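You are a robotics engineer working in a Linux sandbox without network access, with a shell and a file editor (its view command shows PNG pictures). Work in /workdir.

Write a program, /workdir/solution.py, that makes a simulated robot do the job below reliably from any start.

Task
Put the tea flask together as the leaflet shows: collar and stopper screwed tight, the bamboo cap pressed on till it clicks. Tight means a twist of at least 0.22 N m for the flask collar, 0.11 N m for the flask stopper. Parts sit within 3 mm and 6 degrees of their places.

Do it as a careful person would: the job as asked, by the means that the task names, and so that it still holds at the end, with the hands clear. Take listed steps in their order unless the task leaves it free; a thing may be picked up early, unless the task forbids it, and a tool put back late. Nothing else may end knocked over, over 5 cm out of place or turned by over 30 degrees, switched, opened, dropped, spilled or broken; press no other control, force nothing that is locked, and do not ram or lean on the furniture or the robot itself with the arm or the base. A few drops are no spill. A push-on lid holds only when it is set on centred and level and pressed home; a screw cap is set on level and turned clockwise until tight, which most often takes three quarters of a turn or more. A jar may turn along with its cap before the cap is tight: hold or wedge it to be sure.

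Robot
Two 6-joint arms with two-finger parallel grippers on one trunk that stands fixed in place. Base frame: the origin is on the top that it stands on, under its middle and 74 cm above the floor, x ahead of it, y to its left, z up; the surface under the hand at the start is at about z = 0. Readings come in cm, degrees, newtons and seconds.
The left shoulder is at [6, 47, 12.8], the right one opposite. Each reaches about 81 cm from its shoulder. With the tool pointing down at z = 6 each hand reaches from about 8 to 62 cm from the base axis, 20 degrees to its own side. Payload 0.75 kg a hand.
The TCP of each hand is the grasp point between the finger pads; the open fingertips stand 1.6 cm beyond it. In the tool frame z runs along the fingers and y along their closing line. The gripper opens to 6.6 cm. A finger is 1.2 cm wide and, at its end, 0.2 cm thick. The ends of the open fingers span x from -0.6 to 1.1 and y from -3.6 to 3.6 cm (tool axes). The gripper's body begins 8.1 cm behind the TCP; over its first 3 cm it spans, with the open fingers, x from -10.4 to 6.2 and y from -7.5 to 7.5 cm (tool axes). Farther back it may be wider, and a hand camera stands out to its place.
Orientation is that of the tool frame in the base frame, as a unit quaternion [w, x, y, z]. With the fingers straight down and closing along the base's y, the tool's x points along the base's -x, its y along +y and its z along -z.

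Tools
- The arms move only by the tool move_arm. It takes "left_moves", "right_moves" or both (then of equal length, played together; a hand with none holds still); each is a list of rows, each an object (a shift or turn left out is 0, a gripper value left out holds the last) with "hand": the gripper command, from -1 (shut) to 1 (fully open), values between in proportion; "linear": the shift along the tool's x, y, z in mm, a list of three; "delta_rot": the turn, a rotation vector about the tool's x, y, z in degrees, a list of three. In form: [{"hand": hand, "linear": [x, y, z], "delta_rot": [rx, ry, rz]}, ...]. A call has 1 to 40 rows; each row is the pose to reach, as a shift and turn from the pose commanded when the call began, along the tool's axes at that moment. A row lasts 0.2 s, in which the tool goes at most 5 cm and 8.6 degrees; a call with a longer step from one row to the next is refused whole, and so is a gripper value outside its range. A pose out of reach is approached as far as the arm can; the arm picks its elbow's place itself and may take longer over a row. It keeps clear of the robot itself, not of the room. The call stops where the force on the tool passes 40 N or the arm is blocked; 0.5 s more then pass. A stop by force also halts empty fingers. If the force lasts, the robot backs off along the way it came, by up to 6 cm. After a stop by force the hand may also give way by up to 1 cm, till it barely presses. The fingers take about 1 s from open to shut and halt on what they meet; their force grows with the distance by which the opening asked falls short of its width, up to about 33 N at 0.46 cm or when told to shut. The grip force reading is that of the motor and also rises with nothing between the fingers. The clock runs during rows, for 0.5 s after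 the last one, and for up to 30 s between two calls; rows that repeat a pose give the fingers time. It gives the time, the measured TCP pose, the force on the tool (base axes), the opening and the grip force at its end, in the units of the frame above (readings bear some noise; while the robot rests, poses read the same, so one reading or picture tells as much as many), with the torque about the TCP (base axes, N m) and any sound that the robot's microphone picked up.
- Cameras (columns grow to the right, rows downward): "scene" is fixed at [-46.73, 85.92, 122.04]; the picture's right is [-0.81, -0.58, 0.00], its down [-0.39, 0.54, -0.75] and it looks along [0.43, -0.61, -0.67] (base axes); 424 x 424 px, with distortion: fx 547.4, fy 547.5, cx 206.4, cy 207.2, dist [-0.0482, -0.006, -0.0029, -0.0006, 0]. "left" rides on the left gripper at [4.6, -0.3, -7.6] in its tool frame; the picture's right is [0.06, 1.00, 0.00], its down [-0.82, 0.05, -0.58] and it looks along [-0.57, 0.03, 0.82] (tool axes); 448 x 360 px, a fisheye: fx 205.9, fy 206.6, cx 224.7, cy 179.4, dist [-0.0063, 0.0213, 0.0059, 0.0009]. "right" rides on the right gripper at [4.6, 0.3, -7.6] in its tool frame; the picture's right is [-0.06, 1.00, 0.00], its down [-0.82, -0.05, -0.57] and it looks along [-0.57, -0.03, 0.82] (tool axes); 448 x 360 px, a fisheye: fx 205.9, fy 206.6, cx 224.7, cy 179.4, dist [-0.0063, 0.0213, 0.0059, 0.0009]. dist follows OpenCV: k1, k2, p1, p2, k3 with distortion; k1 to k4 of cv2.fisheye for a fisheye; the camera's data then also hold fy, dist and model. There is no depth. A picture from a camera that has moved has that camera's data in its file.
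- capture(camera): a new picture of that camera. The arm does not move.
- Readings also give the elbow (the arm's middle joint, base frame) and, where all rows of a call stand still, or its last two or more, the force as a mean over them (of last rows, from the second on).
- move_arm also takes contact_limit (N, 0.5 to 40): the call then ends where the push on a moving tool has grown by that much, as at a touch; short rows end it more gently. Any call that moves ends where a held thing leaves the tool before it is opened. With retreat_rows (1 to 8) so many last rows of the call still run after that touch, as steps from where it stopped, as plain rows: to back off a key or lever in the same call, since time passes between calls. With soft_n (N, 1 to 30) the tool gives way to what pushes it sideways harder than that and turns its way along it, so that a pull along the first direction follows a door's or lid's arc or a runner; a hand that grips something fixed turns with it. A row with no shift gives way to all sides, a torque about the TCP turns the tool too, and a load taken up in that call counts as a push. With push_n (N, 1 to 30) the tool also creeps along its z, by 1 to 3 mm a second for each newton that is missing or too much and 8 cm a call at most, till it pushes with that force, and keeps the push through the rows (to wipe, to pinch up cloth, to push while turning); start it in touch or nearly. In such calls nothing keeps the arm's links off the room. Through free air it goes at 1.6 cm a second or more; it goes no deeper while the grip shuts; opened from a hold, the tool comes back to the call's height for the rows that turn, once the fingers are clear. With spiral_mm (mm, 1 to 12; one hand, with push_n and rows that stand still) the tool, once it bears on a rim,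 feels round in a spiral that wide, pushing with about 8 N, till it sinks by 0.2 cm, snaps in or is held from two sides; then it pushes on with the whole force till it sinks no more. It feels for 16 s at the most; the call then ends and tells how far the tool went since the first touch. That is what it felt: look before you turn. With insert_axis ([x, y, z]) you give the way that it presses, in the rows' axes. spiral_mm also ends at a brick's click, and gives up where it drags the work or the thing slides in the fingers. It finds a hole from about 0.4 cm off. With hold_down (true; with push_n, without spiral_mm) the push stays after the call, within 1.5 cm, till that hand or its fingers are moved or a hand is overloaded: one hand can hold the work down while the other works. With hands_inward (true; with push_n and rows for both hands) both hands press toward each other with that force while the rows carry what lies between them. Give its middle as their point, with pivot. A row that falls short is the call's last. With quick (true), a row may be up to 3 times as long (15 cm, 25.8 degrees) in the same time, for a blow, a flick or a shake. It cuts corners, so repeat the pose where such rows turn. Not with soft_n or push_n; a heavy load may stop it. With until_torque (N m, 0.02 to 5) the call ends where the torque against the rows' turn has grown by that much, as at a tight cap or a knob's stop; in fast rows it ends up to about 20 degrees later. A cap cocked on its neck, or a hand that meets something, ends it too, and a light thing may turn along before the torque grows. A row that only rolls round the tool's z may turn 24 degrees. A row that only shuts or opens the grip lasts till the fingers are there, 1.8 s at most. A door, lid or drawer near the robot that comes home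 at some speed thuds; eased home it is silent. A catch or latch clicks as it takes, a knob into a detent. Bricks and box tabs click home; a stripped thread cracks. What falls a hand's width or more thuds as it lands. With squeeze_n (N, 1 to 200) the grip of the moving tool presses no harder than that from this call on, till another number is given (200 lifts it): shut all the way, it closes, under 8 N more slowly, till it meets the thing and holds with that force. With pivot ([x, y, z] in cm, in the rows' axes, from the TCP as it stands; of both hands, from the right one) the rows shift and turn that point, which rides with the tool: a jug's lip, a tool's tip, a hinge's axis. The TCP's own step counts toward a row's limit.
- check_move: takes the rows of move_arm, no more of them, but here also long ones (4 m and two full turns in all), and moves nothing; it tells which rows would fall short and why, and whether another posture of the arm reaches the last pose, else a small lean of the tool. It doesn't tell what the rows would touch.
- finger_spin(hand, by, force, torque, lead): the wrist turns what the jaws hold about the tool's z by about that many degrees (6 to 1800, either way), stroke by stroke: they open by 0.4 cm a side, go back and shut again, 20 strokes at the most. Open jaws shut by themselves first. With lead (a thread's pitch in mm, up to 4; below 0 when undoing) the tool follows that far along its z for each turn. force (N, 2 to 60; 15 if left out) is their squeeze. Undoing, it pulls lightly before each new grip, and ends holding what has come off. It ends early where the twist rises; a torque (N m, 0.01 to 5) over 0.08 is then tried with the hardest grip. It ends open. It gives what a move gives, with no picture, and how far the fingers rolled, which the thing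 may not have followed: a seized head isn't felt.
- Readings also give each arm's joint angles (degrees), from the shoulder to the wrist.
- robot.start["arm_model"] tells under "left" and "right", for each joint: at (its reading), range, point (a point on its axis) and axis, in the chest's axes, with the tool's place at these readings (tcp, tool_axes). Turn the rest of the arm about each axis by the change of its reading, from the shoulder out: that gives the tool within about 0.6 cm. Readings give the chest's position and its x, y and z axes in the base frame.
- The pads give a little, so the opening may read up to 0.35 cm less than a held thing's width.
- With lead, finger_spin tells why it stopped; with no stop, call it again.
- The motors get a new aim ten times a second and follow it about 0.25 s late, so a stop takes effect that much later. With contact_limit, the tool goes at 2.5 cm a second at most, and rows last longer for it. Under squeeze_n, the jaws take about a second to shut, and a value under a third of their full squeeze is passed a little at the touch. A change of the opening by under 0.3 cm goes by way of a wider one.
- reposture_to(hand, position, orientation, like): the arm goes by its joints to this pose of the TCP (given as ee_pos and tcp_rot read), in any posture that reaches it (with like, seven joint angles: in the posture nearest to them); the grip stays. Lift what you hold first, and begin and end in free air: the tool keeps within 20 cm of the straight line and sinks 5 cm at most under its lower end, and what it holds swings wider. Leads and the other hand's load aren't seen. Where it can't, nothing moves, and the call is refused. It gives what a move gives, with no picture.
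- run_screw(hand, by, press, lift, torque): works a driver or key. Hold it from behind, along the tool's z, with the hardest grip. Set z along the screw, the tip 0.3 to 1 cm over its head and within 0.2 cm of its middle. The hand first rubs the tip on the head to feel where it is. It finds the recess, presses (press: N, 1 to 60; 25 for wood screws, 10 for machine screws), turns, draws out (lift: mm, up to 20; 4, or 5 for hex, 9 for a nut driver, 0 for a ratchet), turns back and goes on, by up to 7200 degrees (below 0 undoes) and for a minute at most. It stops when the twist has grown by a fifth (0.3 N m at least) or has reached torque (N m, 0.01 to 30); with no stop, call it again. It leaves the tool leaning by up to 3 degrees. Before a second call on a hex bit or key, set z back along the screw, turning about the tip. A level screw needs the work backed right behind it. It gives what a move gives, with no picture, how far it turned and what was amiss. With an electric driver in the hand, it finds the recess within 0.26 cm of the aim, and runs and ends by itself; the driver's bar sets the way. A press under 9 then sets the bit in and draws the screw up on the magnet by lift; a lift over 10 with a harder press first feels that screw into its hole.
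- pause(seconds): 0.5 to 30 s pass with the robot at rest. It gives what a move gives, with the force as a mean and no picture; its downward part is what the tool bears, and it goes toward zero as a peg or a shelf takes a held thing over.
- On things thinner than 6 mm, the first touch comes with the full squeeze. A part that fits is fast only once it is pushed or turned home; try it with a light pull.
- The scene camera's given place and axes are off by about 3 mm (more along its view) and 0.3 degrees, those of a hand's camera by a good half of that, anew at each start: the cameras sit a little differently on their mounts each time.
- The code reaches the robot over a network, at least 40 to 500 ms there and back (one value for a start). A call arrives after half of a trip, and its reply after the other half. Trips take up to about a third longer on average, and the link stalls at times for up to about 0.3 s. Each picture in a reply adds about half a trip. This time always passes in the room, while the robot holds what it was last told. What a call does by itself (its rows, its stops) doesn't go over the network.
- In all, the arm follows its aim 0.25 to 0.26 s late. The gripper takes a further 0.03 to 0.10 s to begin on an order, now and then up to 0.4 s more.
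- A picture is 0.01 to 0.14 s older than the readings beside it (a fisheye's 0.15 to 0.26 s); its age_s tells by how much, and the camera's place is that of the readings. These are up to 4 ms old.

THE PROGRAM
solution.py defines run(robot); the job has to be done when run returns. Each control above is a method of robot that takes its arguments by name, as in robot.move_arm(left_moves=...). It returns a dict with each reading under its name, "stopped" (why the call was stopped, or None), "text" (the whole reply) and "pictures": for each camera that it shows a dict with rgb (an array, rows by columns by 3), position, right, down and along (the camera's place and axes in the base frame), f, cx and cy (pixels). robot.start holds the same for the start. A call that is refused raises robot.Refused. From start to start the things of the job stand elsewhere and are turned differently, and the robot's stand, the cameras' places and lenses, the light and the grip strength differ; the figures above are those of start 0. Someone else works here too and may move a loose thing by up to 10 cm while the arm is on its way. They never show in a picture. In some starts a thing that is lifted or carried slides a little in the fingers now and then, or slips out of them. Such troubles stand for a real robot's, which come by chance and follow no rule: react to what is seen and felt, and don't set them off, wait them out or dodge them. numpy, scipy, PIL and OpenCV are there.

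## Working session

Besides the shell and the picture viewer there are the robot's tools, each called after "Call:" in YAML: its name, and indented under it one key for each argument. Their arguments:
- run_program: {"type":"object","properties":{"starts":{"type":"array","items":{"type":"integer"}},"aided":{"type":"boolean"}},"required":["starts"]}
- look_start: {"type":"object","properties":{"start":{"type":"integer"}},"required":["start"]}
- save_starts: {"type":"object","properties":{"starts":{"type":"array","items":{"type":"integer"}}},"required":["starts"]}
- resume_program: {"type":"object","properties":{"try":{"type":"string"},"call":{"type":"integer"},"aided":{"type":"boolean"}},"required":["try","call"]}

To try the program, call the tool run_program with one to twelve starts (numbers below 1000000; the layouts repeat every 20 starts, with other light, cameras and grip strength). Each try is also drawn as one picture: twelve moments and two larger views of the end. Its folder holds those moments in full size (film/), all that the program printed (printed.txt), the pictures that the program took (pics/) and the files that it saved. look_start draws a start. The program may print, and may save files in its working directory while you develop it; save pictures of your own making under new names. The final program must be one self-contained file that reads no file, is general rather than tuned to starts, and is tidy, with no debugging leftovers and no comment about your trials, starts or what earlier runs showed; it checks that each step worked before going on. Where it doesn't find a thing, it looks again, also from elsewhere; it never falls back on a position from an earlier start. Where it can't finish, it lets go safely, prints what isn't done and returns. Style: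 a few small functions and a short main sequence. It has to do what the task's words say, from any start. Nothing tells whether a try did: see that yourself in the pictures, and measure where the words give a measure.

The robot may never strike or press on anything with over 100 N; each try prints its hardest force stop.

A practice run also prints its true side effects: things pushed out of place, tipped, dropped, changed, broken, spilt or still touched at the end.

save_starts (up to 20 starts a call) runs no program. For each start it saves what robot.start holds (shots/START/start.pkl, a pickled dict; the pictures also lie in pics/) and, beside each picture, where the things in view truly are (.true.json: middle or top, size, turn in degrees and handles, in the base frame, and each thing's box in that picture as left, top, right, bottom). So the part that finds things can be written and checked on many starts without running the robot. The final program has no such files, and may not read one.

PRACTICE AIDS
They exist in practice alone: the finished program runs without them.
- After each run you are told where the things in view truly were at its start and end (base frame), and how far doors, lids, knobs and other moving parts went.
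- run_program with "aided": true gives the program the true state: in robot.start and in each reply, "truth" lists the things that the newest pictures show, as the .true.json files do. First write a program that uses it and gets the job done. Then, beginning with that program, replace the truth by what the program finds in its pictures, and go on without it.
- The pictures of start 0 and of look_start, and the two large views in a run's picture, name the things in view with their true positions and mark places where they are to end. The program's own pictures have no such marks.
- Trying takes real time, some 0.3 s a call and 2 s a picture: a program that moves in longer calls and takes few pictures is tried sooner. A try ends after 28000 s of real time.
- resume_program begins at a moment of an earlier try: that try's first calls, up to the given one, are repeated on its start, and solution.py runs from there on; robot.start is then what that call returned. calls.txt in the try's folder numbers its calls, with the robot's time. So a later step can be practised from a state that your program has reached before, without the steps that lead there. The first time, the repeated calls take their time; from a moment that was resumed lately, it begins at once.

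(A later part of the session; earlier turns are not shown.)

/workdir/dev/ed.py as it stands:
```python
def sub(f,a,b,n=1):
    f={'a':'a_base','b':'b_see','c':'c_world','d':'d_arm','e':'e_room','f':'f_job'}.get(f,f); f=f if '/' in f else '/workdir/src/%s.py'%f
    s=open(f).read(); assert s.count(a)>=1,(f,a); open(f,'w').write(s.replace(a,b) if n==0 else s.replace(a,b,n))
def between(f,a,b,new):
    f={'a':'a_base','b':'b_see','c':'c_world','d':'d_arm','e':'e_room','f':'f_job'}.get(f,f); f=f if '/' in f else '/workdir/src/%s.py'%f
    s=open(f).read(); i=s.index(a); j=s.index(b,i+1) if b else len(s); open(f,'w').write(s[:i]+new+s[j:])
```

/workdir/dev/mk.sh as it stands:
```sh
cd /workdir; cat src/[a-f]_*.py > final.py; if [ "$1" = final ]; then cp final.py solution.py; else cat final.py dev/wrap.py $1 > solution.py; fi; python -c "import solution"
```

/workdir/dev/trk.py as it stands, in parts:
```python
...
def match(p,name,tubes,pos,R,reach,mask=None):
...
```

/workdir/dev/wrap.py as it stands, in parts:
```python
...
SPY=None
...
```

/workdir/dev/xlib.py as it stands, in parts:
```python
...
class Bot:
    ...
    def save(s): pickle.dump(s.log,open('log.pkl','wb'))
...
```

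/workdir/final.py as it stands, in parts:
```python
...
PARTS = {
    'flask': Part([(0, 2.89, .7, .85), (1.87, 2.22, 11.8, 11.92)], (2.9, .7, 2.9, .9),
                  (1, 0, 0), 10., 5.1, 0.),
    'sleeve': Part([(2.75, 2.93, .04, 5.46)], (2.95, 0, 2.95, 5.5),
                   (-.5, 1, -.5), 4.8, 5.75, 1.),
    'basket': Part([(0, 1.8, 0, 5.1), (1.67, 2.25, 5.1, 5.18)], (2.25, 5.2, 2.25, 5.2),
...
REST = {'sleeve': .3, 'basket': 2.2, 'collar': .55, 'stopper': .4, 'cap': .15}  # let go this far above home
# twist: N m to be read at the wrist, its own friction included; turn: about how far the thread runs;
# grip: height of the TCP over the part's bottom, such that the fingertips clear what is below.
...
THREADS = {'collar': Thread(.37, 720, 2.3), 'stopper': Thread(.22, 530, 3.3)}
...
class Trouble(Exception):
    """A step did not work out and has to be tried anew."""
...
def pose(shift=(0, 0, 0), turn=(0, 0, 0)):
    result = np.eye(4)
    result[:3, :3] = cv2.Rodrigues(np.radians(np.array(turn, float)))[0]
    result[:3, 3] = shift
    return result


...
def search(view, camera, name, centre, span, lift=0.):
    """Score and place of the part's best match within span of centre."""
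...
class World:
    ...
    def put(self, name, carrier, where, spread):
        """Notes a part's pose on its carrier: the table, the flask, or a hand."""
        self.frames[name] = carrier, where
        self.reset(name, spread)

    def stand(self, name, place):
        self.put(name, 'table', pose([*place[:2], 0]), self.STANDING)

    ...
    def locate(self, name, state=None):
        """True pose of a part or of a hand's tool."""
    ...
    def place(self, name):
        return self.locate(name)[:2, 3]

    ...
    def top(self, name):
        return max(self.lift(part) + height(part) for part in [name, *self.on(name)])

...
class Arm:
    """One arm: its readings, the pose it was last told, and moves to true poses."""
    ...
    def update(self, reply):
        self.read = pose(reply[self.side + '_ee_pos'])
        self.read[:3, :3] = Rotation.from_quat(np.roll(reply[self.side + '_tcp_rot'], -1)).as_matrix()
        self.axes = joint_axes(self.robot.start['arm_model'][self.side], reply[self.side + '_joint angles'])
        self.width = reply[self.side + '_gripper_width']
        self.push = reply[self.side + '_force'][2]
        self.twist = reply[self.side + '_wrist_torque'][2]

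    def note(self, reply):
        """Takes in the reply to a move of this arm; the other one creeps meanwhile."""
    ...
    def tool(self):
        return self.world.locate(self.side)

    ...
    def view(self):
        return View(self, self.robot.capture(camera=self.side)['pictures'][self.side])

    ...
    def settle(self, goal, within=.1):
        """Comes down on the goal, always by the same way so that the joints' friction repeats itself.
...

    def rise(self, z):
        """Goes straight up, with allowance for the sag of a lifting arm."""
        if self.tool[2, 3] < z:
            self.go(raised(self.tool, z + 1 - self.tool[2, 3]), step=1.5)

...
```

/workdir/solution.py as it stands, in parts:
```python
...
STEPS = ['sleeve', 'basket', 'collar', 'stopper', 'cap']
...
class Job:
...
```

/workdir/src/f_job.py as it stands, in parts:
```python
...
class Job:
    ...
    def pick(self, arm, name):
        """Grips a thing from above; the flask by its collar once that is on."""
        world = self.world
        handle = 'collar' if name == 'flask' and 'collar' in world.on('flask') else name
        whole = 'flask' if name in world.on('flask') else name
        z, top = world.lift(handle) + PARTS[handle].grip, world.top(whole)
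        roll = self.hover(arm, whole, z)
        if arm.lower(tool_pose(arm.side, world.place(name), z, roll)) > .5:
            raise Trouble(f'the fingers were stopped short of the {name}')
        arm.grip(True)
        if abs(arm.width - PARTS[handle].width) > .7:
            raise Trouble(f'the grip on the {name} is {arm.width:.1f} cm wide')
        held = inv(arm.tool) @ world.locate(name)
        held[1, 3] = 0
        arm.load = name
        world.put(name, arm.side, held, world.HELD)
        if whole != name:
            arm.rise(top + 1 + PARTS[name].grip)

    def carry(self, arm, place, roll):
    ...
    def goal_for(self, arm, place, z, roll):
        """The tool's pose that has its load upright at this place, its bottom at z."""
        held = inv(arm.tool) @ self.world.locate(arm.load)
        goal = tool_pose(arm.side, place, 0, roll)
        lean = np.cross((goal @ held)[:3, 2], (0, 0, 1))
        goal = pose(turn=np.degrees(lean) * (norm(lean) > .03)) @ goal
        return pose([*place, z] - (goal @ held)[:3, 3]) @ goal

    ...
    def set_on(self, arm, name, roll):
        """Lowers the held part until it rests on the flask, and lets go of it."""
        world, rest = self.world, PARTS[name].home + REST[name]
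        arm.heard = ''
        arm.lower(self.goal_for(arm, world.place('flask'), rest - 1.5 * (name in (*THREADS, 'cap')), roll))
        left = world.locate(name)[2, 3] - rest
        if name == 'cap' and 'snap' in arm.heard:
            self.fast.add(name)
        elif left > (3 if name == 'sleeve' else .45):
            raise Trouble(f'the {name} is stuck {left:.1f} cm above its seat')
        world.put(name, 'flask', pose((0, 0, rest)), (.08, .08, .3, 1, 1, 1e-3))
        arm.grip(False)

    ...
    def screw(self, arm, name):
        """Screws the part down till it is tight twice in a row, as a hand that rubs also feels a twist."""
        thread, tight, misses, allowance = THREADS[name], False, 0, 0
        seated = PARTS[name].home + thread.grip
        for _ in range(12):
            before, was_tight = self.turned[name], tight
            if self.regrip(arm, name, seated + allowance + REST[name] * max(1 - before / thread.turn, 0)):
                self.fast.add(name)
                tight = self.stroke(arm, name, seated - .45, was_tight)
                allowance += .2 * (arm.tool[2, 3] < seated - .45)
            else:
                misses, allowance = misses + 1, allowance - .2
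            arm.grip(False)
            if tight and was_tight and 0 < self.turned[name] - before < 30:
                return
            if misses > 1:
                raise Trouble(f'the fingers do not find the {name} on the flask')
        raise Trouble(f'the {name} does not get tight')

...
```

```bash
cd /workdir/runs/030_start322/pics && python - <<'EOF'
from PIL import Image, ImageDraw
n=['289_right','298_right','302_left','305_left','311_right','317_right','779_left','783_right','786_right','791_left','824_left','828_right']
import glob
W=Image.new('RGB',(448*4,360*3))
for i,x in enumerate(n):
    im=Image.open(x+'.png').convert('RGB'); ImageDraw.Draw(im).text((5,5),x,fill='yellow'); W.paste(im,(448*(i%4),360*(i//4)))
W.save('/workdir/dev/m322.png')
EOF
sed -n '255,282p' ../calls.txt | tr '\n' ';'; echo; awk 'NR>1{d=$2-p; if($4!="move_arm"||d>3) printf "%s(%s,%.0f) ",$1,$4,d} {p=$2}' ../calls.txt | cut -c1-4000
```

```text
255 388.9 s move_arm;256 390.1 s move_arm;257 392.2 s move_arm;258 394.6 s move_arm;259 396.4 s move_arm;260 396.6 s capture;261 400.4 s reposture_to;262 402.2 s move_arm;263 404.5 s move_arm;264 404.6 s capture;265 407.0 s move_arm;266 409.3 s move_arm;267 409.4 s capture;268 411.3 s move_arm;269 412.7 s move_arm;270 413.8 s move_arm;271 415.5 s move_arm;272 415.6 s capture;273 419.4 s move_arm;274 421.6 s move_arm;275 423.9 s move_arm;276 426.3 s move_arm;277 428.6 s move_arm;278 428.7 s capture;279 430.0 s move_arm;280 431.1 s move_arm;281 432.1 s move_arm;282 433.2 s move_arm;
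4(reposture_to,1) 5(capture,0) 6(move_arm,3) 7(capture,0) 8(move_arm,3) 9(capture,0) 12(reposture_to,1) 13(capture,0) 14(move_arm,3) 15(capture,0) 16(move_arm,3) 17(capture,0) 19(move_arm,18) 20(capture,0) 25(capture,0) 45(capture,0) 47(move_arm,4) 51(capture,0) 62(capture,0) 63(move_arm,4) 68(capture,0) 84(capture,0) 88(capture,0) 90(move_arm,4) 93(capture,0) 103(capture,0) 104(move_arm,4) 108(capture,0) 120(capture,0) 124(capture,0) 126(move_arm,5) 131(capture,0) 139(move_arm,3) 141(capture,0) 142(reposture_to,4) 145(capture,0) 148(capture,0) 153(capture,0) 154(move_arm,4) 158(capture,0) 187(move_arm,4) 210(move_arm,4) 239(move_arm,4) 242(capture,0) 245(reposture_to,4) 246(move_arm,5) 247(capture,0) 249(move_arm,4) 252(capture,0) 260(capture,0) 261(reposture_to,4) 264(capture,0) 267(capture,0) 272(capture,0) 273(move_arm,4) 278(capture,0) 307(move_arm,4) 344(move_arm,4) 394(move_arm,4) 444(move_arm,4) 494(move_arm,4) 546(move_arm,4) 596(move_arm,4) 646(move_arm,4) 696(move_arm,4) 705(move_arm,3) 708(move_arm,4) 709(reposture_to,4) 711(capture,0) 712(move_arm,3) 713(capture,0) 714(move_arm,3) 715(capture,0) 717(move_arm,7) 718(capture,0) 719(move_arm,3) 720(capture,0) 721(move_arm,3) 722(capture,0) 724(move_arm,17) 725(capture,0) 726(reposture_to,4) 729(capture,0) 732(capture,0) 737(capture,0) 752(move_arm,4) 753(reposture_to,4) 754(move_arm,3) 755(capture,0) 756(move_arm,3) 757(capture,0) 758(move_arm,3) 759(capture,0) 762(capture,0) 763(move_arm,3) 764(capture,0) 765(move_arm,3) 766(capture,0) 768(move_arm,16) 769(capture,0) 770(reposture_to,4) 773(capture,0) 776(capture,0) 781(capture,0) 797(move_arm,4) 798(reposture_to,4) 799(move_arm,3) 800(capture,0) 801(move_arm,3) 802(capture,0) 803(move_arm,3) 804(capture,0) 807(capture,0) 808(move_arm,3) 809(capture,0) 810(move_arm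,3) 811(capture,0) 813(move_arm,16) 814(capture,0) 815(reposture_to,4) 818(capture,0) 821(capture,0) 826(capture,0) 842(move_arm,4) 843(reposture_to,4) 844(move_arm,3) 845(capture,0) 846(move_arm,3) 847(capture,0) 848(move_arm,3) 849(capture,0) 852(capture,0) 853(move_arm,3) 854(capture,0) 855(move_arm,3) 856(capture,0) 858(move_arm,16) 859(capture,0) 860(reposture_to,4) 863(capture,0) 866(capture,0) 871(capture,0) 888(move_arm,4) 889(reposture_to,4) 890(move_arm,3) 891(capture,0) 892(move_arm,3) 893(capture,0) 894(move_arm,3) 895(capture,0) 898(capture,0) 899(move_arm,3) 900(capture,0) 901(move_arm,3) 902(capture,0) 904(move_arm,16) 905(capture,0) 906(reposture_to,4) 909(capture,0) 912(capture,0) 917(capture,0) 932(move_arm,4) 933(reposture_to,4) 934(move_arm,3) 935(capture,0) 936(move_arm,3) 937(capture,0) 938(move_arm,4) 939(capture,0) 942(capture,0) 943(move_arm,3) 944(capture,0) 945(move_arm,3) 946(capture,0) 948(move_arm,16) 949(capture,0) 950(reposture_to,4) 953(capture,0) 956(capture,0) 961(capture,0) 977(move_arm,4) 978(reposture_to,4) 
```

View /workdir/dev/m322.png

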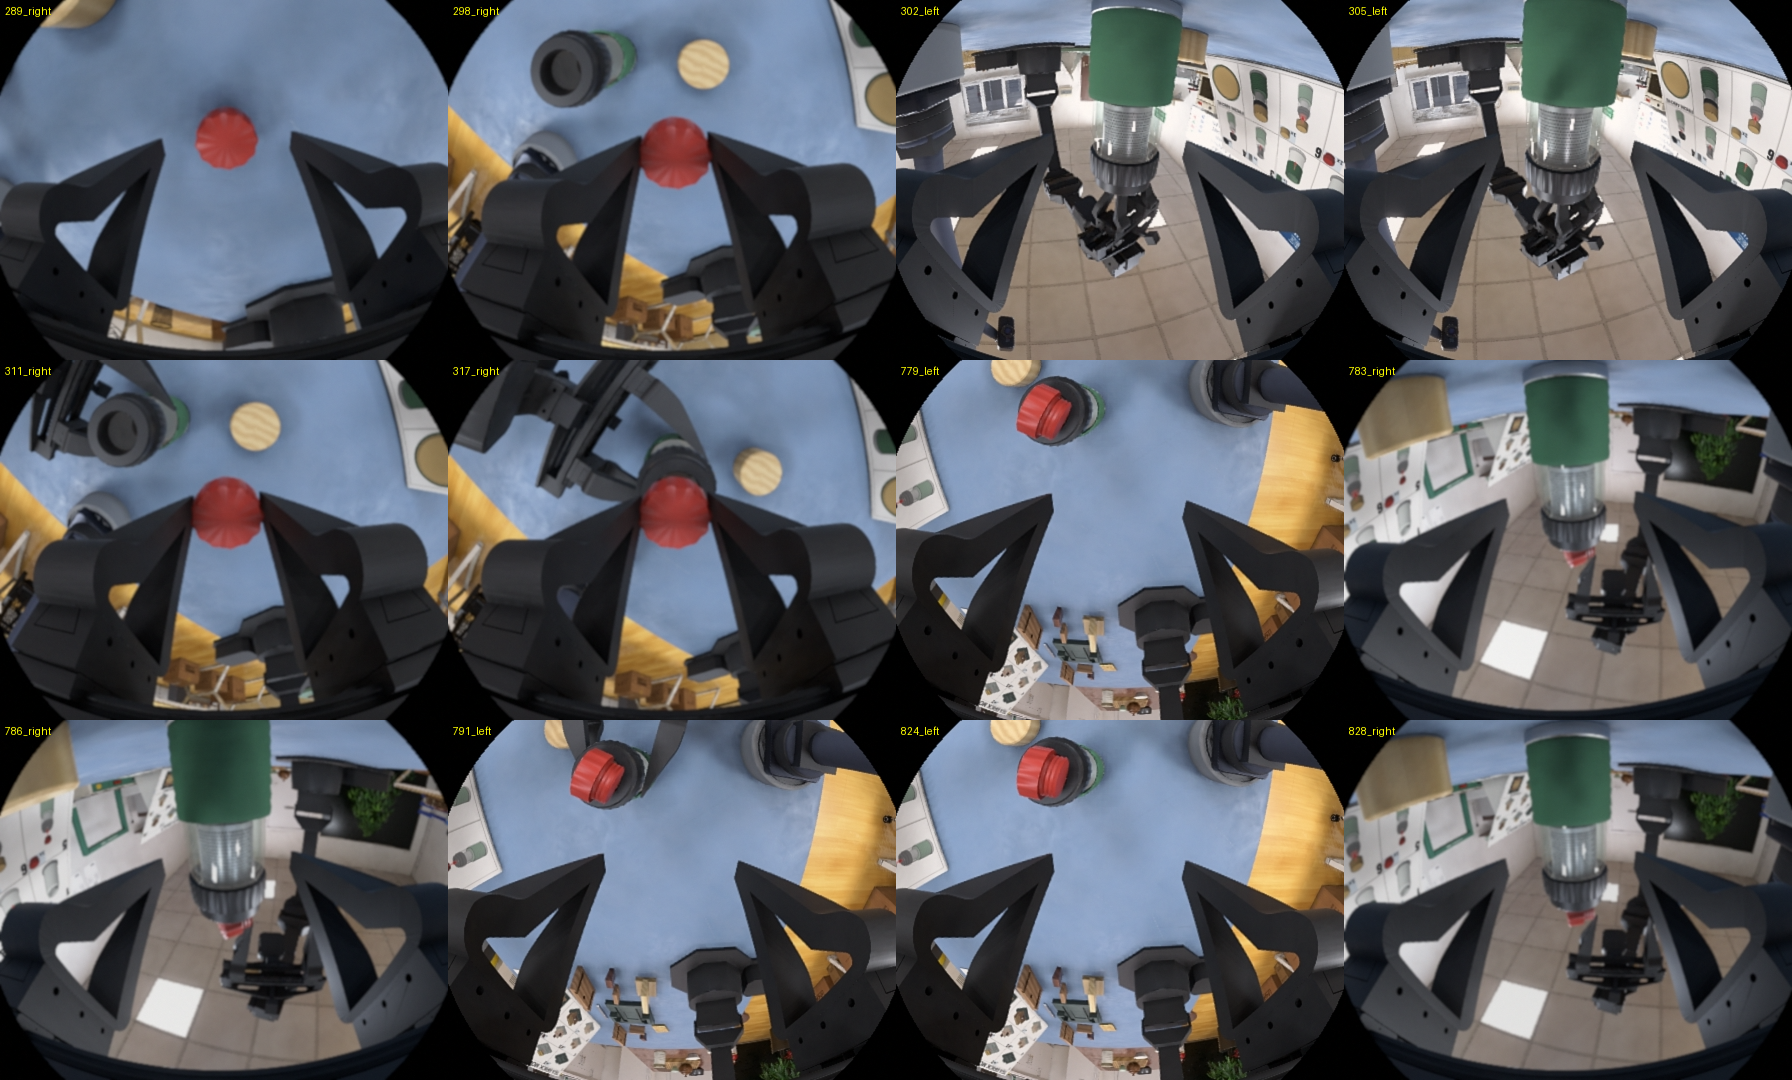

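```bash
cd /workdir && cp solution.py dev/final_030.py && cat > dev/h_look.py <<'EOF'

# ======== harness: stop after first trouble with the stopper ========
TRIES=5
_m=Job.mount
def mount3(job,name):
    try: _m(job,name)
    except Trouble as e:
        if name=='stopper': raise RuntimeError(str(e))
        raise
Job.mount=mount3
STEPS.pop()
EOF
sh dev/mk.sh dev/h_look.py
```

```text
(no output)
```

Call:
run_program:
  starts: [322,320]
  aided: true

```text
start 322: the program ran to its end; ended at 511 s after 351 calls; force stops 0; side effects: none; picture: runs/031_start322/film.png
truly, at the start (base frame, cm): glass flask middle [23.8, 8.4, 6.0], turned 57.0 degrees; grip sleeve middle [7.0, 15.4, 2.8], turned 31.0 degrees; leaf basket middle [35.6, -3.9, 2.7], turned -149.0 degrees; flask collar middle [40.0, 22.9, 1.5], turned -157.0 degrees; flask stopper middle [23.1, -17.1, 1.2], turned -137.0 degrees; bamboo flask cap middle [26.2, -4.1, 1.7], turned 166.0 degrees; tea flask leaflet middle [56.0, -6.2, 13.3], turned -94.0 degrees; dark wedge middle [31.2, 46.0, 1.9], turned -100.0 degrees; long mould wall middle [40.0, 50.5, 3.6], turned -93.0 degrees; press block middle [23.0, 52.0, 3.1], turned -96.0 degrees
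truly, at the end (base frame, cm): glass flask middle [18.6, 2.9, 6.0], turned 51.0 degrees; grip sleeve middle [18.6, 2.8, 3.8], turned 96.0 degrees; leaf basket middle [18.7, 2.8, 9.5], turned -130.0 degrees; flask collar middle [18.6, 2.9, 12.2], turned 156.0 degrees; flask stopper middle [18.6, 2.9, 13.9], turned 43.0 degrees; bamboo flask cap middle [26.2, -4.1, 1.7], turned 166.0 degrees; press block middle [23.0, 52.0, 3.1], turned -96.0 degrees; long mould wall middle [40.0, 50.5, 3.6], turned -93.0 degrees
real 526

start 320: the program ran to its end; ended at 552 s after 354 calls; force stops 0; side effects: none; picture: runs/031_start320/film.png
truly, at the start (base frame, cm): glass flask middle [21.0, 9.6, 6.0], turned 135.0 degrees; grip sleeve middle [17.0, -2.8, 2.8], turned 36.0 degrees; leaf basket middle [27.7, -7.0, 2.7], turned 118.0 degrees; flask collar middle [38.7, 8.4, 1.5], turned -30.0 degrees; flask stopper middle [32.6, -18.0, 1.2], turned 54.0 degrees; bamboo flask cap middle [14.5, -17.3, 1.7], turned -179.0 degrees; tea flask leaflet middle [48.2, -22.8, 13.3], turned -94.0 degrees; dark wedge middle [31.1, 26.0, 1.9], turned -100.0 degrees; long mould wall middle [40.0, 30.5, 3.6], turned -93.0 degrees; press block middle [23.0, 32.0, 3.1], turned -96.0 degrees; short mould wall middle [32.0, 35.0, 1.8], turned -10.0 degrees
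truly, at the end (base frame, cm): glass flask middle [25.7, 1.0, 6.0], turned 136.0 degrees; grip sleeve middle [25.7, 1.0, 3.8], turned 139.0 degrees; leaf basket middle [25.7, 0.9, 9.5], turned -144.0 degrees; flask collar middle [25.7, 1.0, 12.2], turned -57.0 degrees; flask stopper middle [25.7, 1.0, 13.9], turned -55.0 degrees; bamboo flask cap middle [14.5, -17.3, 1.7], turned -179.0 degrees; press block middle [23.0, 32.0, 3.1], turned -96.0 degrees; dark wedge middle [31.1, 26.0, 1.9], turned -100.0 degrees; short mould wall middle [32.0, 35.0, 1.8], turned -10.0 degrees; long mould wall middle [40.0, 30.5, 3.6], turned -93.0 degrees; tea flask leaflet middle [48.2, -22.8, 13.3], turned -94.0 degrees
real 538
```

```bash
cd /workdir && cat > solution.py <<'EOF'
def run(robot):
    s=robot.start
    print({k:s.get(k) for k in('right_ee_pos','right_tcp_rot','right_force','right_wrist_torque','right_gripper_width','right_grasp_force','left_ee_pos','left_force','left_gripper_width')})
    seen={}
    for c in('right','left','scene'):
        r=robot.capture(camera=c)
        for t in r.get('truth') or []:
            if t['name'] in('flask stopper','flask collar','glass flask'): seen[t['name']]=(t['centre'],t['tilt'],t.get('turn'))
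    print(seen)
EOF
sed -n '278,290p' runs/030_start322/calls.txt
```

```text
278 428.7 s capture
279 430.0 s move_arm
280 431.1 s move_arm
281 432.1 s move_arm
282 433.2 s move_arm
283 434.2 s move_arm
284 435.6 s move_arm
285 436.4 s move_arm
286 438.9 s move_arm
287 440.1 s move_arm
288 441.0 s move_arm
289 441.8 s move_arm
290 442.7 s move_arm
```

Call:
resume_program:
  try: "030_start322"
  call: 283
  aided: true

```text
start 322: the program ran to its end; ended at 435 s after 3 calls; force stops 0; side effects: flask body is still touched; flask stopper is still touched; picture: runs/032_start322/film.png
truly, at the start (base frame, cm): glass flask middle [23.8, 8.4, 6.0], turned 57.0 degrees; grip sleeve middle [7.0, 15.4, 2.8], turned 31.0 degrees; leaf basket middle [35.6, -3.9, 2.7], turned -149.0 degrees; flask collar middle [40.0, 22.9, 1.5], turned -157.0 degrees; flask stopper middle [23.1, -17.1, 1.2], turned -137.0 degrees; bamboo flask cap middle [26.2, -4.1, 1.7], turned 166.0 degrees; tea flask leaflet middle [56.0, -6.2, 13.3], turned -94.0 degrees; dark wedge middle [31.2, 46.0, 1.9], turned -100.0 degrees; long mould wall middle [40.0, 50.5, 3.6], turned -93.0 degrees; press block middle [23.0, 52.0, 3.1], turned -96.0 degrees
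truly, at the end (base frame, cm): glass flask middle [18.6, 3.1, 6.0], turned 50.0 degrees; grip sleeve middle [18.7, 3.1, 3.8], turned 95.0 degrees; leaf basket middle [18.6, 3.0, 9.5], turned -131.0 degrees; flask collar middle [18.7, 3.1, 12.2], turned 157.0 degrees; flask stopper middle [18.7, 3.3, 14.7], turned -121.0 degrees; bamboo flask cap middle [26.2, -4.1, 1.7], turned 166.0 degrees; tea flask leaflet middle [56.0, -6.2, 13.3], turned -94.0 degrees
{'right_ee_pos': [18.9, 3.1, 16.67], 'right_tcp_rot': [-0.006, 0.874, 0.486, 0.004], 'right_force': [2.8, 11.2, 12.5], 'right_wrist_torque': [-0.17, 0.0, 0.01], 'right_gripper_width': 3.22, 'right_grasp_force': 32.8, 'left_ee_pos': [17.24, 2.93, 9.29], 'left_force': [-0.9, 0.9, 2.9], 'left_gripper_width': 4.95}
{'glass flask': ([18.6, 3.1, 6.0], 0, None), 'flask collar': ([18.7, 3.1, 12.2], 0, None), 'flask stopper': ([18.7, 3.3, 14.8], 1, None)}
```

Call:
resume_program:
  try: "030_start322"
  call: 288
  aided: true

```text
start 322: the program ran to its end; ended at 442 s after 3 calls; force stops 0; side effects: flask body is still touched; flask stopper is still touched; picture: runs/033_start322/film.png
truly, at the start (base frame, cm): glass flask middle [23.8, 8.4, 6.0], turned 57.0 degrees; grip sleeve middle [7.0, 15.4, 2.8], turned 31.0 degrees; leaf basket middle [35.6, -3.9, 2.7], turned -149.0 degrees; flask collar middle [40.0, 22.9, 1.5], turned -157.0 degrees; flask stopper middle [23.1, -17.1, 1.2], turned -137.0 degrees; bamboo flask cap middle [26.2, -4.1, 1.7], turned 166.0 degrees; tea flask leaflet middle [56.0, -6.2, 13.3], turned -94.0 degrees; dark wedge middle [31.2, 46.0, 1.9], turned -100.0 degrees; long mould wall middle [40.0, 50.5, 3.6], turned -93.0 degrees; press block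 middle [23.0, 52.0, 3.1], turned -96.0 degrees
truly, at the end (base frame, cm): glass flask middle [18.6, 3.0, 6.0], turned 50.0 degrees; grip sleeve middle [18.7, 3.1, 3.8], turned 95.0 degrees; leaf basket middle [18.6, 3.0, 9.5], turned -131.0 degrees; flask collar middle [18.7, 3.1, 12.2], turned 157.0 degrees; flask stopper middle [18.7, 3.1, 14.5], turned -94.0 degrees; bamboo flask cap middle [26.2, -4.1, 1.7], turned 166.0 degrees; tea flask leaflet middle [56.0, -6.2, 13.3], turned -94.0 degrees
{'right_ee_pos': [18.94, 2.75, 16.58], 'right_tcp_rot': [-0.001, 0.874, 0.486, 0.003], 'right_force': [4.6, 16.0, 6.9], 'right_wrist_torque': [-0.2, 0.18, 0.03], 'right_gripper_width': 3.39, 'right_grasp_force': 32.8, 'left_ee_pos': [17.24, 2.91, 9.29], 'left_force': [-0.5, 1.0, 2.3], 'left_gripper_width': 4.95}
{'glass flask': ([18.6, 3.0, 6.0], 0, None), 'flask collar': ([18.7, 3.1, 12.2], 0, None), 'flask stopper': ([18.7, 3.1, 14.5], 38, None)}
```

Call:
resume_program:
  try: "030_start322"
  call: 305
  aided: true

```text
start 322: the program ran to its end; ended at 457 s after 3 calls; force stops 0; side effects: flask body is still touched; flask stopper is still touched; picture: runs/034_start322/film.png
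truly, at the start (base frame, cm): glass flask middle [23.8, 8.4, 6.0], turned 57.0 degrees; grip sleeve middle [7.0, 15.4, 2.8], turned 31.0 degrees; leaf basket middle [35.6, -3.9, 2.7], turned -149.0 degrees; flask collar middle [40.0, 22.9, 1.5], turned -157.0 degrees; flask stopper middle [23.1, -17.1, 1.2], turned -137.0 degrees; bamboo flask cap middle [26.2, -4.1, 1.7], turned 166.0 degrees; tea flask leaflet middle [56.0, -6.2, 13.3], turned -94.0 degrees; dark wedge middle [31.2, 46.0, 1.9], turned -100.0 degrees; long mould wall middle [40.0, 50.5, 3.6], turned -93.0 degrees; press block middle [23.0, 52.0, 3.1], turned -96.0 degrees
truly, at the end (base frame, cm): glass flask middle [18.6, 3.0, 6.0], turned 50.0 degrees; grip sleeve middle [18.7, 3.1, 3.8], turned 95.0 degrees; leaf basket middle [18.6, 3.0, 9.5], turned -131.0 degrees; flask collar middle [18.6, 3.0, 12.2], turned 157.0 degrees; flask stopper middle [18.6, 3.0, 14.6], turned -57.0 degrees; bamboo flask cap middle [26.2, -4.1, 1.7], turned 166.0 degrees; tea flask leaflet middle [56.0, -6.2, 13.3], turned -94.0 degrees
{'right_ee_pos': [18.94, 2.69, 16.62], 'right_tcp_rot': [-0.002, 0.672, 0.741, 0.005], 'right_force': [0.2, -0.1, -0.3], 'right_wrist_torque': [0.03, -0.09, 0.03], 'right_gripper_width': 3.39, 'right_grasp_force': 32.8, 'left_ee_pos': [17.23, 2.88, 9.29], 'left_force': [0.0, -0.3, 1.3], 'left_gripper_width': 4.94}
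{'glass flask': ([18.6, 3.0, 6.0], 0, None), 'flask collar': ([18.6, 3.0, 12.2], 0, None), 'flask stopper': ([18.6, 3.0, 14.6], 38, None)}
```

Call:
resume_program:
  try: "030_start322"
  call: 342
  aided: true

```text
start 322: the program ran to its end; ended at 496 s after 3 calls; force stops 0; side effects: flask body is still touched; flask stopper is still touched; picture: runs/035_start322/film.png
truly, at the start (base frame, cm): glass flask middle [23.8, 8.4, 6.0], turned 57.0 degrees; grip sleeve middle [7.0, 15.4, 2.8], turned 31.0 degrees; leaf basket middle [35.6, -3.9, 2.7], turned -149.0 degrees; flask collar middle [40.0, 22.9, 1.5], turned -157.0 degrees; flask stopper middle [23.1, -17.1, 1.2], turned -137.0 degrees; bamboo flask cap middle [26.2, -4.1, 1.7], turned 166.0 degrees; tea flask leaflet middle [56.0, -6.2, 13.3], turned -94.0 degrees; dark wedge middle [31.2, 46.0, 1.9], turned -100.0 degrees; long mould wall middle [40.0, 50.5, 3.6], turned -93.0 degrees; press block middle [23.0, 52.0, 3.1], turned -96.0 degrees
truly, at the end (base frame, cm): glass flask middle [18.6, 3.1, 6.0], turned 48.0 degrees; grip sleeve middle [18.6, 3.2, 3.8], turned 92.0 degrees; leaf basket middle [18.6, 3.1, 9.5], turned -133.0 degrees; flask collar middle [18.6, 3.1, 12.2], turned 155.0 degrees; flask stopper middle [18.6, 3.1, 14.5], turned -16.0 degrees; bamboo flask cap middle [26.2, -4.1, 1.7], turned 166.0 degrees; tea flask leaflet middle [56.0, -6.2, 13.3], turned -94.0 degrees
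{'right_ee_pos': [18.98, 2.82, 16.01], 'right_tcp_rot': [-0.001, 0.605, 0.797, 0.005], 'right_force': [1.4, 3.0, 5.1], 'right_wrist_torque': [0.23, 0.1, 0.07], 'right_gripper_width': 3.62, 'right_grasp_force': 32.8, 'left_ee_pos': [17.22, 2.85, 9.29], 'left_force': [0.0, -0.5, 0.8], 'left_gripper_width': 4.87}
{'glass flask': ([18.6, 3.1, 6.0], 0, None), 'flask collar': ([18.6, 3.1, 12.2], 0, None), 'flask stopper': ([18.6, 3.1, 14.5], 42, None)}
```

```bash
cd /workdir/dev && cat > left.py <<'EOF'
import glob,re,sys,numpy as np,collections
R=collections.defaultdict(list)
for b in sys.argv[1:]:
  for d in sorted(glob.glob('../runs/%s_*'%b)):
    try: T=open(d+'/trace.txt').read().split('\n')
    except: continue
    for a,c in zip(T,T[1:]):
        m=re.match(r"(\d+) (?:SET_ON \['(\w+)'|TROUBLE in set_on the (\w+))",c); q=re.search(r'lower .*miss \[(.*?)\] F \[(.*?)\]',a)
        if m and q:
            n=m[2] or m[3]; z=-float(q[1].split()[2])-1.5*(n in('collar','stopper','cap')); F=[float(x) for x in q[2].split(',')]
            R[n].append((round(z,2),d.split('/')[-1],round(np.hypot(*F[:2])),round(F[2])))
for n,v in R.items():
    z=np.array([x[0] for x in v]); print(n,len(z),np.percentile(z,[0,5,25,50,75,95,100]).round(2)); print('   ',sorted(v)[-7:])
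EOF
python left.py 019 020 024 026 027 028 031
cd .. && cat > solution.py <<'EOF'
def show(robot,r):
    print({k:r.get(k) for k in('time_s','right_ee_pos','right_force','right_gripper_width','stopped')})
    print(r['text'][-900:])
    seen={}
    for c in('right','scene'):
        q=robot.capture(camera=c)
        for t in q.get('truth') or []:
            if t['name'] in('flask stopper','flask collar'): seen[t['name']]=(t['centre'],t['tilt'])
    print(seen)
def run(robot):
    r=robot.move_arm(right_moves=[dict(linear=[0,0,0])]*2,push_n=8,spiral_mm=4); show(robot,r); print([k for k in r])
    r=robot.move_arm(right_moves=[dict(linear=[0,0,0])]*2,push_n=8,spiral_mm=4); show(robot,r)
    r=robot.move_arm(right_moves=[dict(hand=1)]); show(robot,r)
EOF
```

```text
sleeve 68 [-0.21 -0.18 -0.09 -0.02  0.04  0.11  0.27]
    [(0.1, '020_start101', 1, 4), (0.1, '024_start113', 1, 4), (0.1, '024_start124', 2, 4), (0.11, '026_start213', 2, 4), (0.11, '028_start222', 2, 5), (0.11, '031_start320', 3, 5), (0.27, '028_start228', 8, 13)]
basket 69 [-0.35 -0.2  -0.06 -0.01  0.06  0.12  3.53]
    [(0.1, '031_start322', 11, 2), (0.11, '020_start100', 15, -4), (0.11, '020_start105', 16, 4), (0.12, '024_start130', 16, 4), (0.12, '026_start214', 13, -2), (0.18, '019_start42', 2, 14), (3.53, '027_start0', 5, 6)]
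collar 70 [-0.28 -0.25 -0.19 -0.15 -0.11  0.2   0.59]
    [(-0.06, '027_start10', 6, 15), (-0.03, '024_start119', 11, 12), (-0.01, '019_start39', 3, 13), (0.37, '019_start25', 8, 13), (0.39, '028_start223', 16, 10), (0.48, '028_start223', 12, 17), (0.59, '020_start105', 11, 13)]
stopper 68 [-0.29 -0.19 -0.12 -0.08 -0.05  0.01  0.02]
    [(-0.02, '027_start19', 3, 19), (0.0, '020_start106', 8, 13), (0.01, '024_start120', 18, 15), (0.01, '026_start206', 20, 14), (0.01, '026_start215', 7, 12), (0.02, '019_start42', 6, 15), (0.02, '027_start5', 8, 13)]
cap 64 [-0.71 -0.42 -0.32 -0.28 -0.24 -0.15 -0.1 ]
    [(-0.17, '027_start3', 14, 13), (-0.17, '027_start9', 10, 13), (-0.16, '026_start209', 12, 14), (-0.15, '026_start214', 9, 12), (-0.13, '019_start34', 10, 13), (-0.13, '027_start5', 11, 13), (-0.1, '028_start226', 10, 12)]
```

Call:
resume_program:
  try: "030_start322"
  call: 283
  aided: true

```text
start 322: the program ran to its end; ended at 472 s after 9 calls; force stops 0; side effects: flask body is still touched; picture: runs/036_start322/film.png
truly, at the start (base frame, cm): glass flask middle [23.8, 8.4, 6.0], turned 57.0 degrees; grip sleeve middle [7.0, 15.4, 2.8], turned 31.0 degrees; leaf basket middle [35.6, -3.9, 2.7], turned -149.0 degrees; flask collar middle [40.0, 22.9, 1.5], turned -157.0 degrees; flask stopper middle [23.1, -17.1, 1.2], turned -137.0 degrees; bamboo flask cap middle [26.2, -4.1, 1.7], turned 166.0 degrees; tea flask leaflet middle [56.0, -6.2, 13.3], turned -94.0 degrees; dark wedge middle [31.2, 46.0, 1.9], turned -100.0 degrees; long mould wall middle [40.0, 50.5, 3.6], turned -93.0 degrees; press block middle [23.0, 52.0, 3.1], turned -96.0 degrees
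truly, at the end (base frame, cm): glass flask middle [18.7, 3.4, 6.0], turned 52.0 degrees; grip sleeve middle [18.7, 3.4, 3.8], turned 97.0 degrees; leaf basket middle [18.7, 3.4, 9.5], turned -129.0 degrees; flask collar middle [18.7, 3.5, 12.3], turned 159.0 degrees; flask stopper middle [18.8, 3.5, 14.4], turned -118.0 degrees; bamboo flask cap middle [26.2, -4.1, 1.7], turned 166.0 degrees; tea flask leaflet middle [56.0, -6.2, 13.3], turned -94.0 degrees
', 'right_ee_pos', 'right_tcp_rot', 'right_force', 'right_mean force', 'right_wrist_torque', 'right_gripper_width', 'right_grasp_force', 'right_joint angles', 'right_elbow', "right joints allow a turn about the tool's z of", 'the right tool went since the first touch', 'chest position', 'chest axes', 'truth', 'pictures']
{'time_s': 468.5, 'right_ee_pos': [19.18, 3.34, 16.1], 'right_force': [0.6, 12.0, 16.2], 'right_gripper_width': 3.23, 'stopped': None}
5
left_ee_pos: [17.55, 2.96, 9.37]
left_tcp_rot: [0.552, 0.395, 0.557, -0.478]
left_force: [0.0, 0.3, 0.9]
left_mean force: [-0.05, 0.05, 1.32]
left_wrist_torque: [-0.12, 0.07, -0.01]
left_gripper_width: 4.82
left_grasp_force: 26.9
left_joint angles: [74.6, 25.9, 0.0, 140.3, -1.7, -80.1, 6.0]
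left_elbow: [10.9, 29.01, 36.99]
right_ee_pos: [19.18, 3.34, 16.1]
right_tcp_rot: [-0.015, 0.872, 0.489, 0.01]
right_force: [0.6, 12.0, 16.2]
right_mean force: [-1.43, -0.25, 13.07]
right_wrist_torque: [-0.27, -0.22, -0.05]
right_gripper_width: 3.23
right_grasp_force: 32.9
right_joint angles: [75.2, 33.0, 0.0, 54.5, 0.3, 90.4, -163.3]
right_elbow: [11.42, -26.59, 34.53]
right joints allow a turn about the tool's z of: [330.0, -10.0]
the right tool went since the first touch: [0.21, 0.38, -0.05]
chest position: [0.01, 0.02, 12.82]
chest axes: [[1.0, 0.0, 0.0001], [0.0, 1.0, 0.0], [-0.0001, 0.0, 1.0]]
{'flask collar': ([18.9, 3.5, 12.3], 2), 'flask stopper': ([19.0, 3.6, 14.4], 2)}
{'time_s': 471.1, 'right_ee_pos': [19.19, 3.33, 16.12], 'right_force': [-0.2, -1.5, -0.9], 'right_gripper_width': 6.61, 'stopped': None}
time_s: 471.1
left_ee_pos: [17.45, 2.94, 9.34]
left_tcp_rot: [0.555, 0.4, 0.554, -0.474]
left_force: [-0.5, 1.4, 1.0]
left_mean force: [-0.35, 0.87, 0.7]
left_wrist_torque: [-0.05, -0.06, 0.11]
left_gripper_width: 4.82
left_grasp_force: 26.4
left_joint angles: [74.7, 25.9, 0.0, 140.3, -1.7, -79.9, 5.1]
left_elbow: [10.9, 29.01, 36.99]
right_ee_pos: [19.19, 3.33, 16.12]
right_tcp_rot: [-0.016, 0.872, 0.489, 0.01]
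right_force: [-0.2, -1.5, -0.9]
right_mean force: [-0.42, -2.15, -0.83]
right_wrist_torque: [-0.03, 0.03, 0.01]
right_gripper_width: 6.61
right_grasp_force: 0.1
right_joint angles: [75.2, 33.0, 0.0, 54.5, 0.4, 90.4, -163.4]
right_elbow: [11.42, -26.59, 34.53]
right joints allow a turn about the tool's z of: [330.0, -10.0]
chest position: [0.01, 0.02, 12.82]
chest axes: [[1.0, 0.0, 0.0], [0.0, 1.0, 0.0], [0.0, 0.0, 1.0]]
{'flask collar': ([18.7, 3.5, 12.3], 1), 'flask stopper': ([18.8, 3.5, 14.4], 1)}
```

```bash
cd /workdir && grep -nE "time_s'|went since|flask collar'|heard|right_mean" runs/036_start322/printed.txt | cut -c1-220; sed -n '/capture/p' runs/030_start320/calls.txt | awk '{printf "%s ",$1}'; echo; awk '$1>=140 && $1<=185{printf "%s:%s:%s ",$1,$2,substr($4,1,3)}' runs/030_start320/calls.txt; for s in 019_start25 028_start223 020_start105; do echo; echo $s; grep -E "SET_ON \['collar|TROUBLE|SCREW \['collar" -B1 runs/$s/trace.txt | cut -c1-130; done
```

```text
1:{'time_s': 451.3, 'right_ee_pos': [18.96, 2.95, 16.17], 'right_force': [-0.4, 0.8, 18.5], 'right_gripper_width': 3.22, 'stopped': None}
15:right_mean force: [-0.42, 1.24, 12.4]
22:the right tool went since the first touch: [0.09, -0.13, -0.47]
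25:{'flask collar': ([18.7, 3.2, 12.3], 1), 'flask stopper': ([18.8, 3.2, 14.4], 1)}
26:['stopped', 'text', 'time_s', 'left_ee_pos', 'left_tcp_rot', 'left_force', 'left_mean force', 'left_wrist_torque', 'left_gripper_width', 'left_grasp_force', 'left_joint angles', 'left_elbow', 'right_ee_pos', 'right_tc
27:{'time_s': 468.5, 'right_ee_pos': [19.18, 3.34, 16.1], 'right_force': [0.6, 12.0, 16.2], 'right_gripper_width': 3.23, 'stopped': None}
41:right_mean force: [-1.43, -0.25, 13.07]
48:the right tool went since the first touch: [0.21, 0.38, -0.05]
51:{'flask collar': ([18.9, 3.5, 12.3], 2), 'flask stopper': ([19.0, 3.6, 14.4], 2)}
52:{'time_s': 471.1, 'right_ee_pos': [19.19, 3.33, 16.12], 'right_force': [-0.2, -1.5, -0.9], 'right_gripper_width': 6.61, 'stopped': None}
66:right_mean force: [-0.42, -2.15, -0.83]
75:{'flask collar': ([18.7, 3.5, 12.3], 1), 'flask stopper': ([18.8, 3.5, 14.4], 1)}
5 7 9 13 15 17 20 25 45 50 61 67 88 92 97 107 111 122 126 131 142 146 149 154 160 181 183 185 188 190 192 195 200 205 207 209 212 214 216 219 224 226 236 240 243 248 254 274 276 278 281 283 285 288 291 301 305 308 313 319 339 341 343 346 348 350 353 356 359 369 373 376 381 387 473 478 483 491 495 498 503 509 583 588 593 604 608 621 
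140:243.5:mov 141:245.2:mov 142:245.4:cap 143:249.8:rep 144:251.8:mov 145:253.7:mov 146:253.9:cap 147:256.5:mov 148:258.8:mov 149:259.0:cap 150:261.0:mov 151:262.5:mov 152:263.7:mov 153:265.5:mov 154:265.7:cap 155:269.3:mov 156:271.6:mov 157:273.9:mov 158:276.3:mov 159:278.6:mov 160:278.9:cap 161:280.3:mov 162:281.4:mov 163:282.6:mov 164:283.7:mov 165:285.1:mov 166:287.4:mov 167:291.6:mov 168:293.9:mov 169:296.2:mov 170:297.3:mov 171:298.4:mov 172:299.6:mov 173:301.5:mov 174:305.1:mov 175:307.4:mov 176:308.5:mov 177:309.4:mov 178:313.4:mov 179:317.2:rep 180:320.6:mov 181:320.8:cap 182:324.2:mov 183:324.4:cap 184:327.9:mov 185:328.1:cap 
019_start25
175   lower l 5 [18.06 -2.98 12.3 ] miss [ 0.03  0.08 -1.87  1.3   0.2   0.09] F [1.3, -8.3, 12.9]
176 SET_ON ['collar'] 27 calls t=317
--
239   spin 3 roll 77 lag 3.4 M 0.62 z 12.99 Fz 11 w 5.37
241 SCREW ['collar'] 65 calls t=392

028_start223
180   lower l 5 [22.67 -1.6  12.21] miss [ 0.04  0.06 -1.98  0.53  0.26  0.15] F [2.8, -11.2, 17.4]
180 TROUBLE in set_on the collar is stuck 0.5 cm above its seat
--
249   lower l 3 [22.75 -1.16 12.72] miss [ 0.01  0.13 -1.89  0.85  0.6   0.12] F [5.1, -15.0, 10.0]
250 SET_ON ['collar'] 4 calls t=428
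--
326   spin 3 roll 160 lag 3.5 M 0.48 z 13.54 Fz 11 w 5.32
328 SCREW ['collar'] 78 calls t=522

020_start105
49   see l [77, 73, 37] sle[10.6 19. ] bas[16.9 22.5] col[22.7 16.2]
49 TROUBLE in pick the sleeve was moved
--
184   lower l 4 [18.51 -3.   12.36] miss [ 0.04  0.08 -2.09  1.    0.31 -0.14] F [1.7, -10.8, 13.1]
184 TROUBLE in set_on the collar is stuck 0.6 cm above its seat
--
254   lower l 4 [18.35 -3.15 12.03] miss [-0.02 -0.05 -1.44  0.53  0.01 -0.13] F [1.0, -9.5, 12.8]
255 SET_ON ['collar'] 27 calls t=441
--
316   spin 3 roll 77 lag 3.3 M 0.47 z 12.74 Fz 1 w 5.37
318 SCREW ['collar'] 63 calls t=506
```

```bash
cd /workdir/dev && python - <<'EOF'
from ed import *
sub('a',"""# twist: N m to be read""","""STUCK = {'sleeve': 3., 'basket': .45, 'collar': .14, 'stopper': .14, 'cap': .45}  # any higher, it is on a rim
# twist: N m to be read""")
sub('d',"""    def rise(self, z):""",'''    def seek(self):
        """Feels round in a spiral till the load, which bears on a rim, sinks into its place."""
        before, still = self.read, [{'linear': [0, 0, 0]}] * 2
        self.note(self.robot.move_arm(**{self.side + '_moves': still}, push_n=8, spiral_mm=4))
        self.command = pose(self.read[:3, 3] - before[:3, 3]) @ self.command

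    def rise(self, z):''')
sub('f',"""        left = world.locate(name)[2, 3] - rest
        if name == 'cap'""","""        if name in THREADS and world.locate(name)[2, 3] - rest > STUCK[name]:
            arm.seek()
            world.stand('flask', world.place(name))
        left = world.locate(name)[2, 3] - rest
        if name == 'cap'""")
sub('f',"elif left > (3 if name == 'sleeve' else .45):","elif left > STUCK[name]:")
sub('f',"""        held = inv(arm.tool) @ world.locate(name)
        held[1, 3] = 0
        arm.load = name
        world.put(name, arm.side, held, world.HELD)
        if whole != name:
            arm.rise(top + 1 + PARTS[name].grip)
""","""        self.take(arm, name)
        if whole != name:
            arm.rise(top + 1 + PARTS[name].grip)

    def take(self, arm, name):
        \"\"\"Notes that a part is now the load of a hand, whose fingers have centred it between them.\"\"\"
        held = inv(arm.tool) @ self.world.locate(name)
        held[1, 3] = 0
        arm.load = name
        self.world.put(name, arm.side, held, self.world.HELD)
""")
sub('f',"""                allowance += .2 * (arm.tool[2, 3] < seated - .45)
""","""                allowance += .2 * (arm.tool[2, 3] < seated - .45)
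                if self.turned[name] > 2 * thread.turn and not (tight or was_tight):
                    self.turned[name] = 0
                    self.fast.remove(name)
                    self.take(arm, name)
                    raise Trouble(f'the {name} does not catch its thread')
""")
EOF
cat > h_rim.py <<'EOF'

# ======== harness: threaded parts are first set on off centre ========
import random
MODE='seek'
_set_on=Job.set_on
def tru(n):
    t,f=SPY.T[n],SPY.T['flask']; return 'off',np.round(np.array(t['centre'][:2])-f['centre'][:2],1),'z',t['centre'][2],'tilt',t['tilt']
def set_on(s,arm,name,roll):
    if name not in THREADS or name in s.__dict__.setdefault('did',set()): return _set_on(s,arm,name,roll)
    s.did.add(name)
    rng=random.Random(SPY.start['left_ee_pos'][0]+len(name)); a=rng.uniform(0,6.28); d=rng.uniform(.22,.36)*np.array([np.cos(a),np.sin(a)])
    g=s.goal_for; keep=dict(STUCK)
    s.goal_for=lambda arm,place,z,roll:g(arm,place+d,z,roll)
    arm.settle(s.goal_for(arm,s.world.place('flask'),s.world.top('flask')+1,roll))
    if MODE=='blind': STUCK[name]=9
    try: _set_on(s,arm,name,roll)
    finally:
        del s.goal_for; STUCK.update(keep)
        arm.view(); print(name,'aimed off',d,'->',*tru(name))
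Job.set_on=set_on
_seek=Arm.seek
def seek(a):
    n=a.load; a.view(); t=SPY.state['time_s']; z=a.tool[2,3]; b=tru(n); f=np.array(SPY.T['flask']['centre'])
    try: _seek(a)
    finally:
        dt=SPY.state['time_s']-t; a.view(); print('  seek',*b,'sank %.2f in %.0fs'%(z-a.tool[2,3],dt),'drag',(SPY.T['flask']['centre']-f).round(1))
Arm.seek=seek
_sc=Job.screw
def screw(s,arm,name):
    try: _sc(s,arm,name)
    finally: print('  screwed',name,s.turned[name])
Job.screw=screw
STEPS.pop()
EOF
sed "s/MODE='seek'/MODE='blind'/" h_rim.py > h_blind.py; cd .. && sh dev/mk.sh dev/h_rim.py
```

```text
(no output)
```

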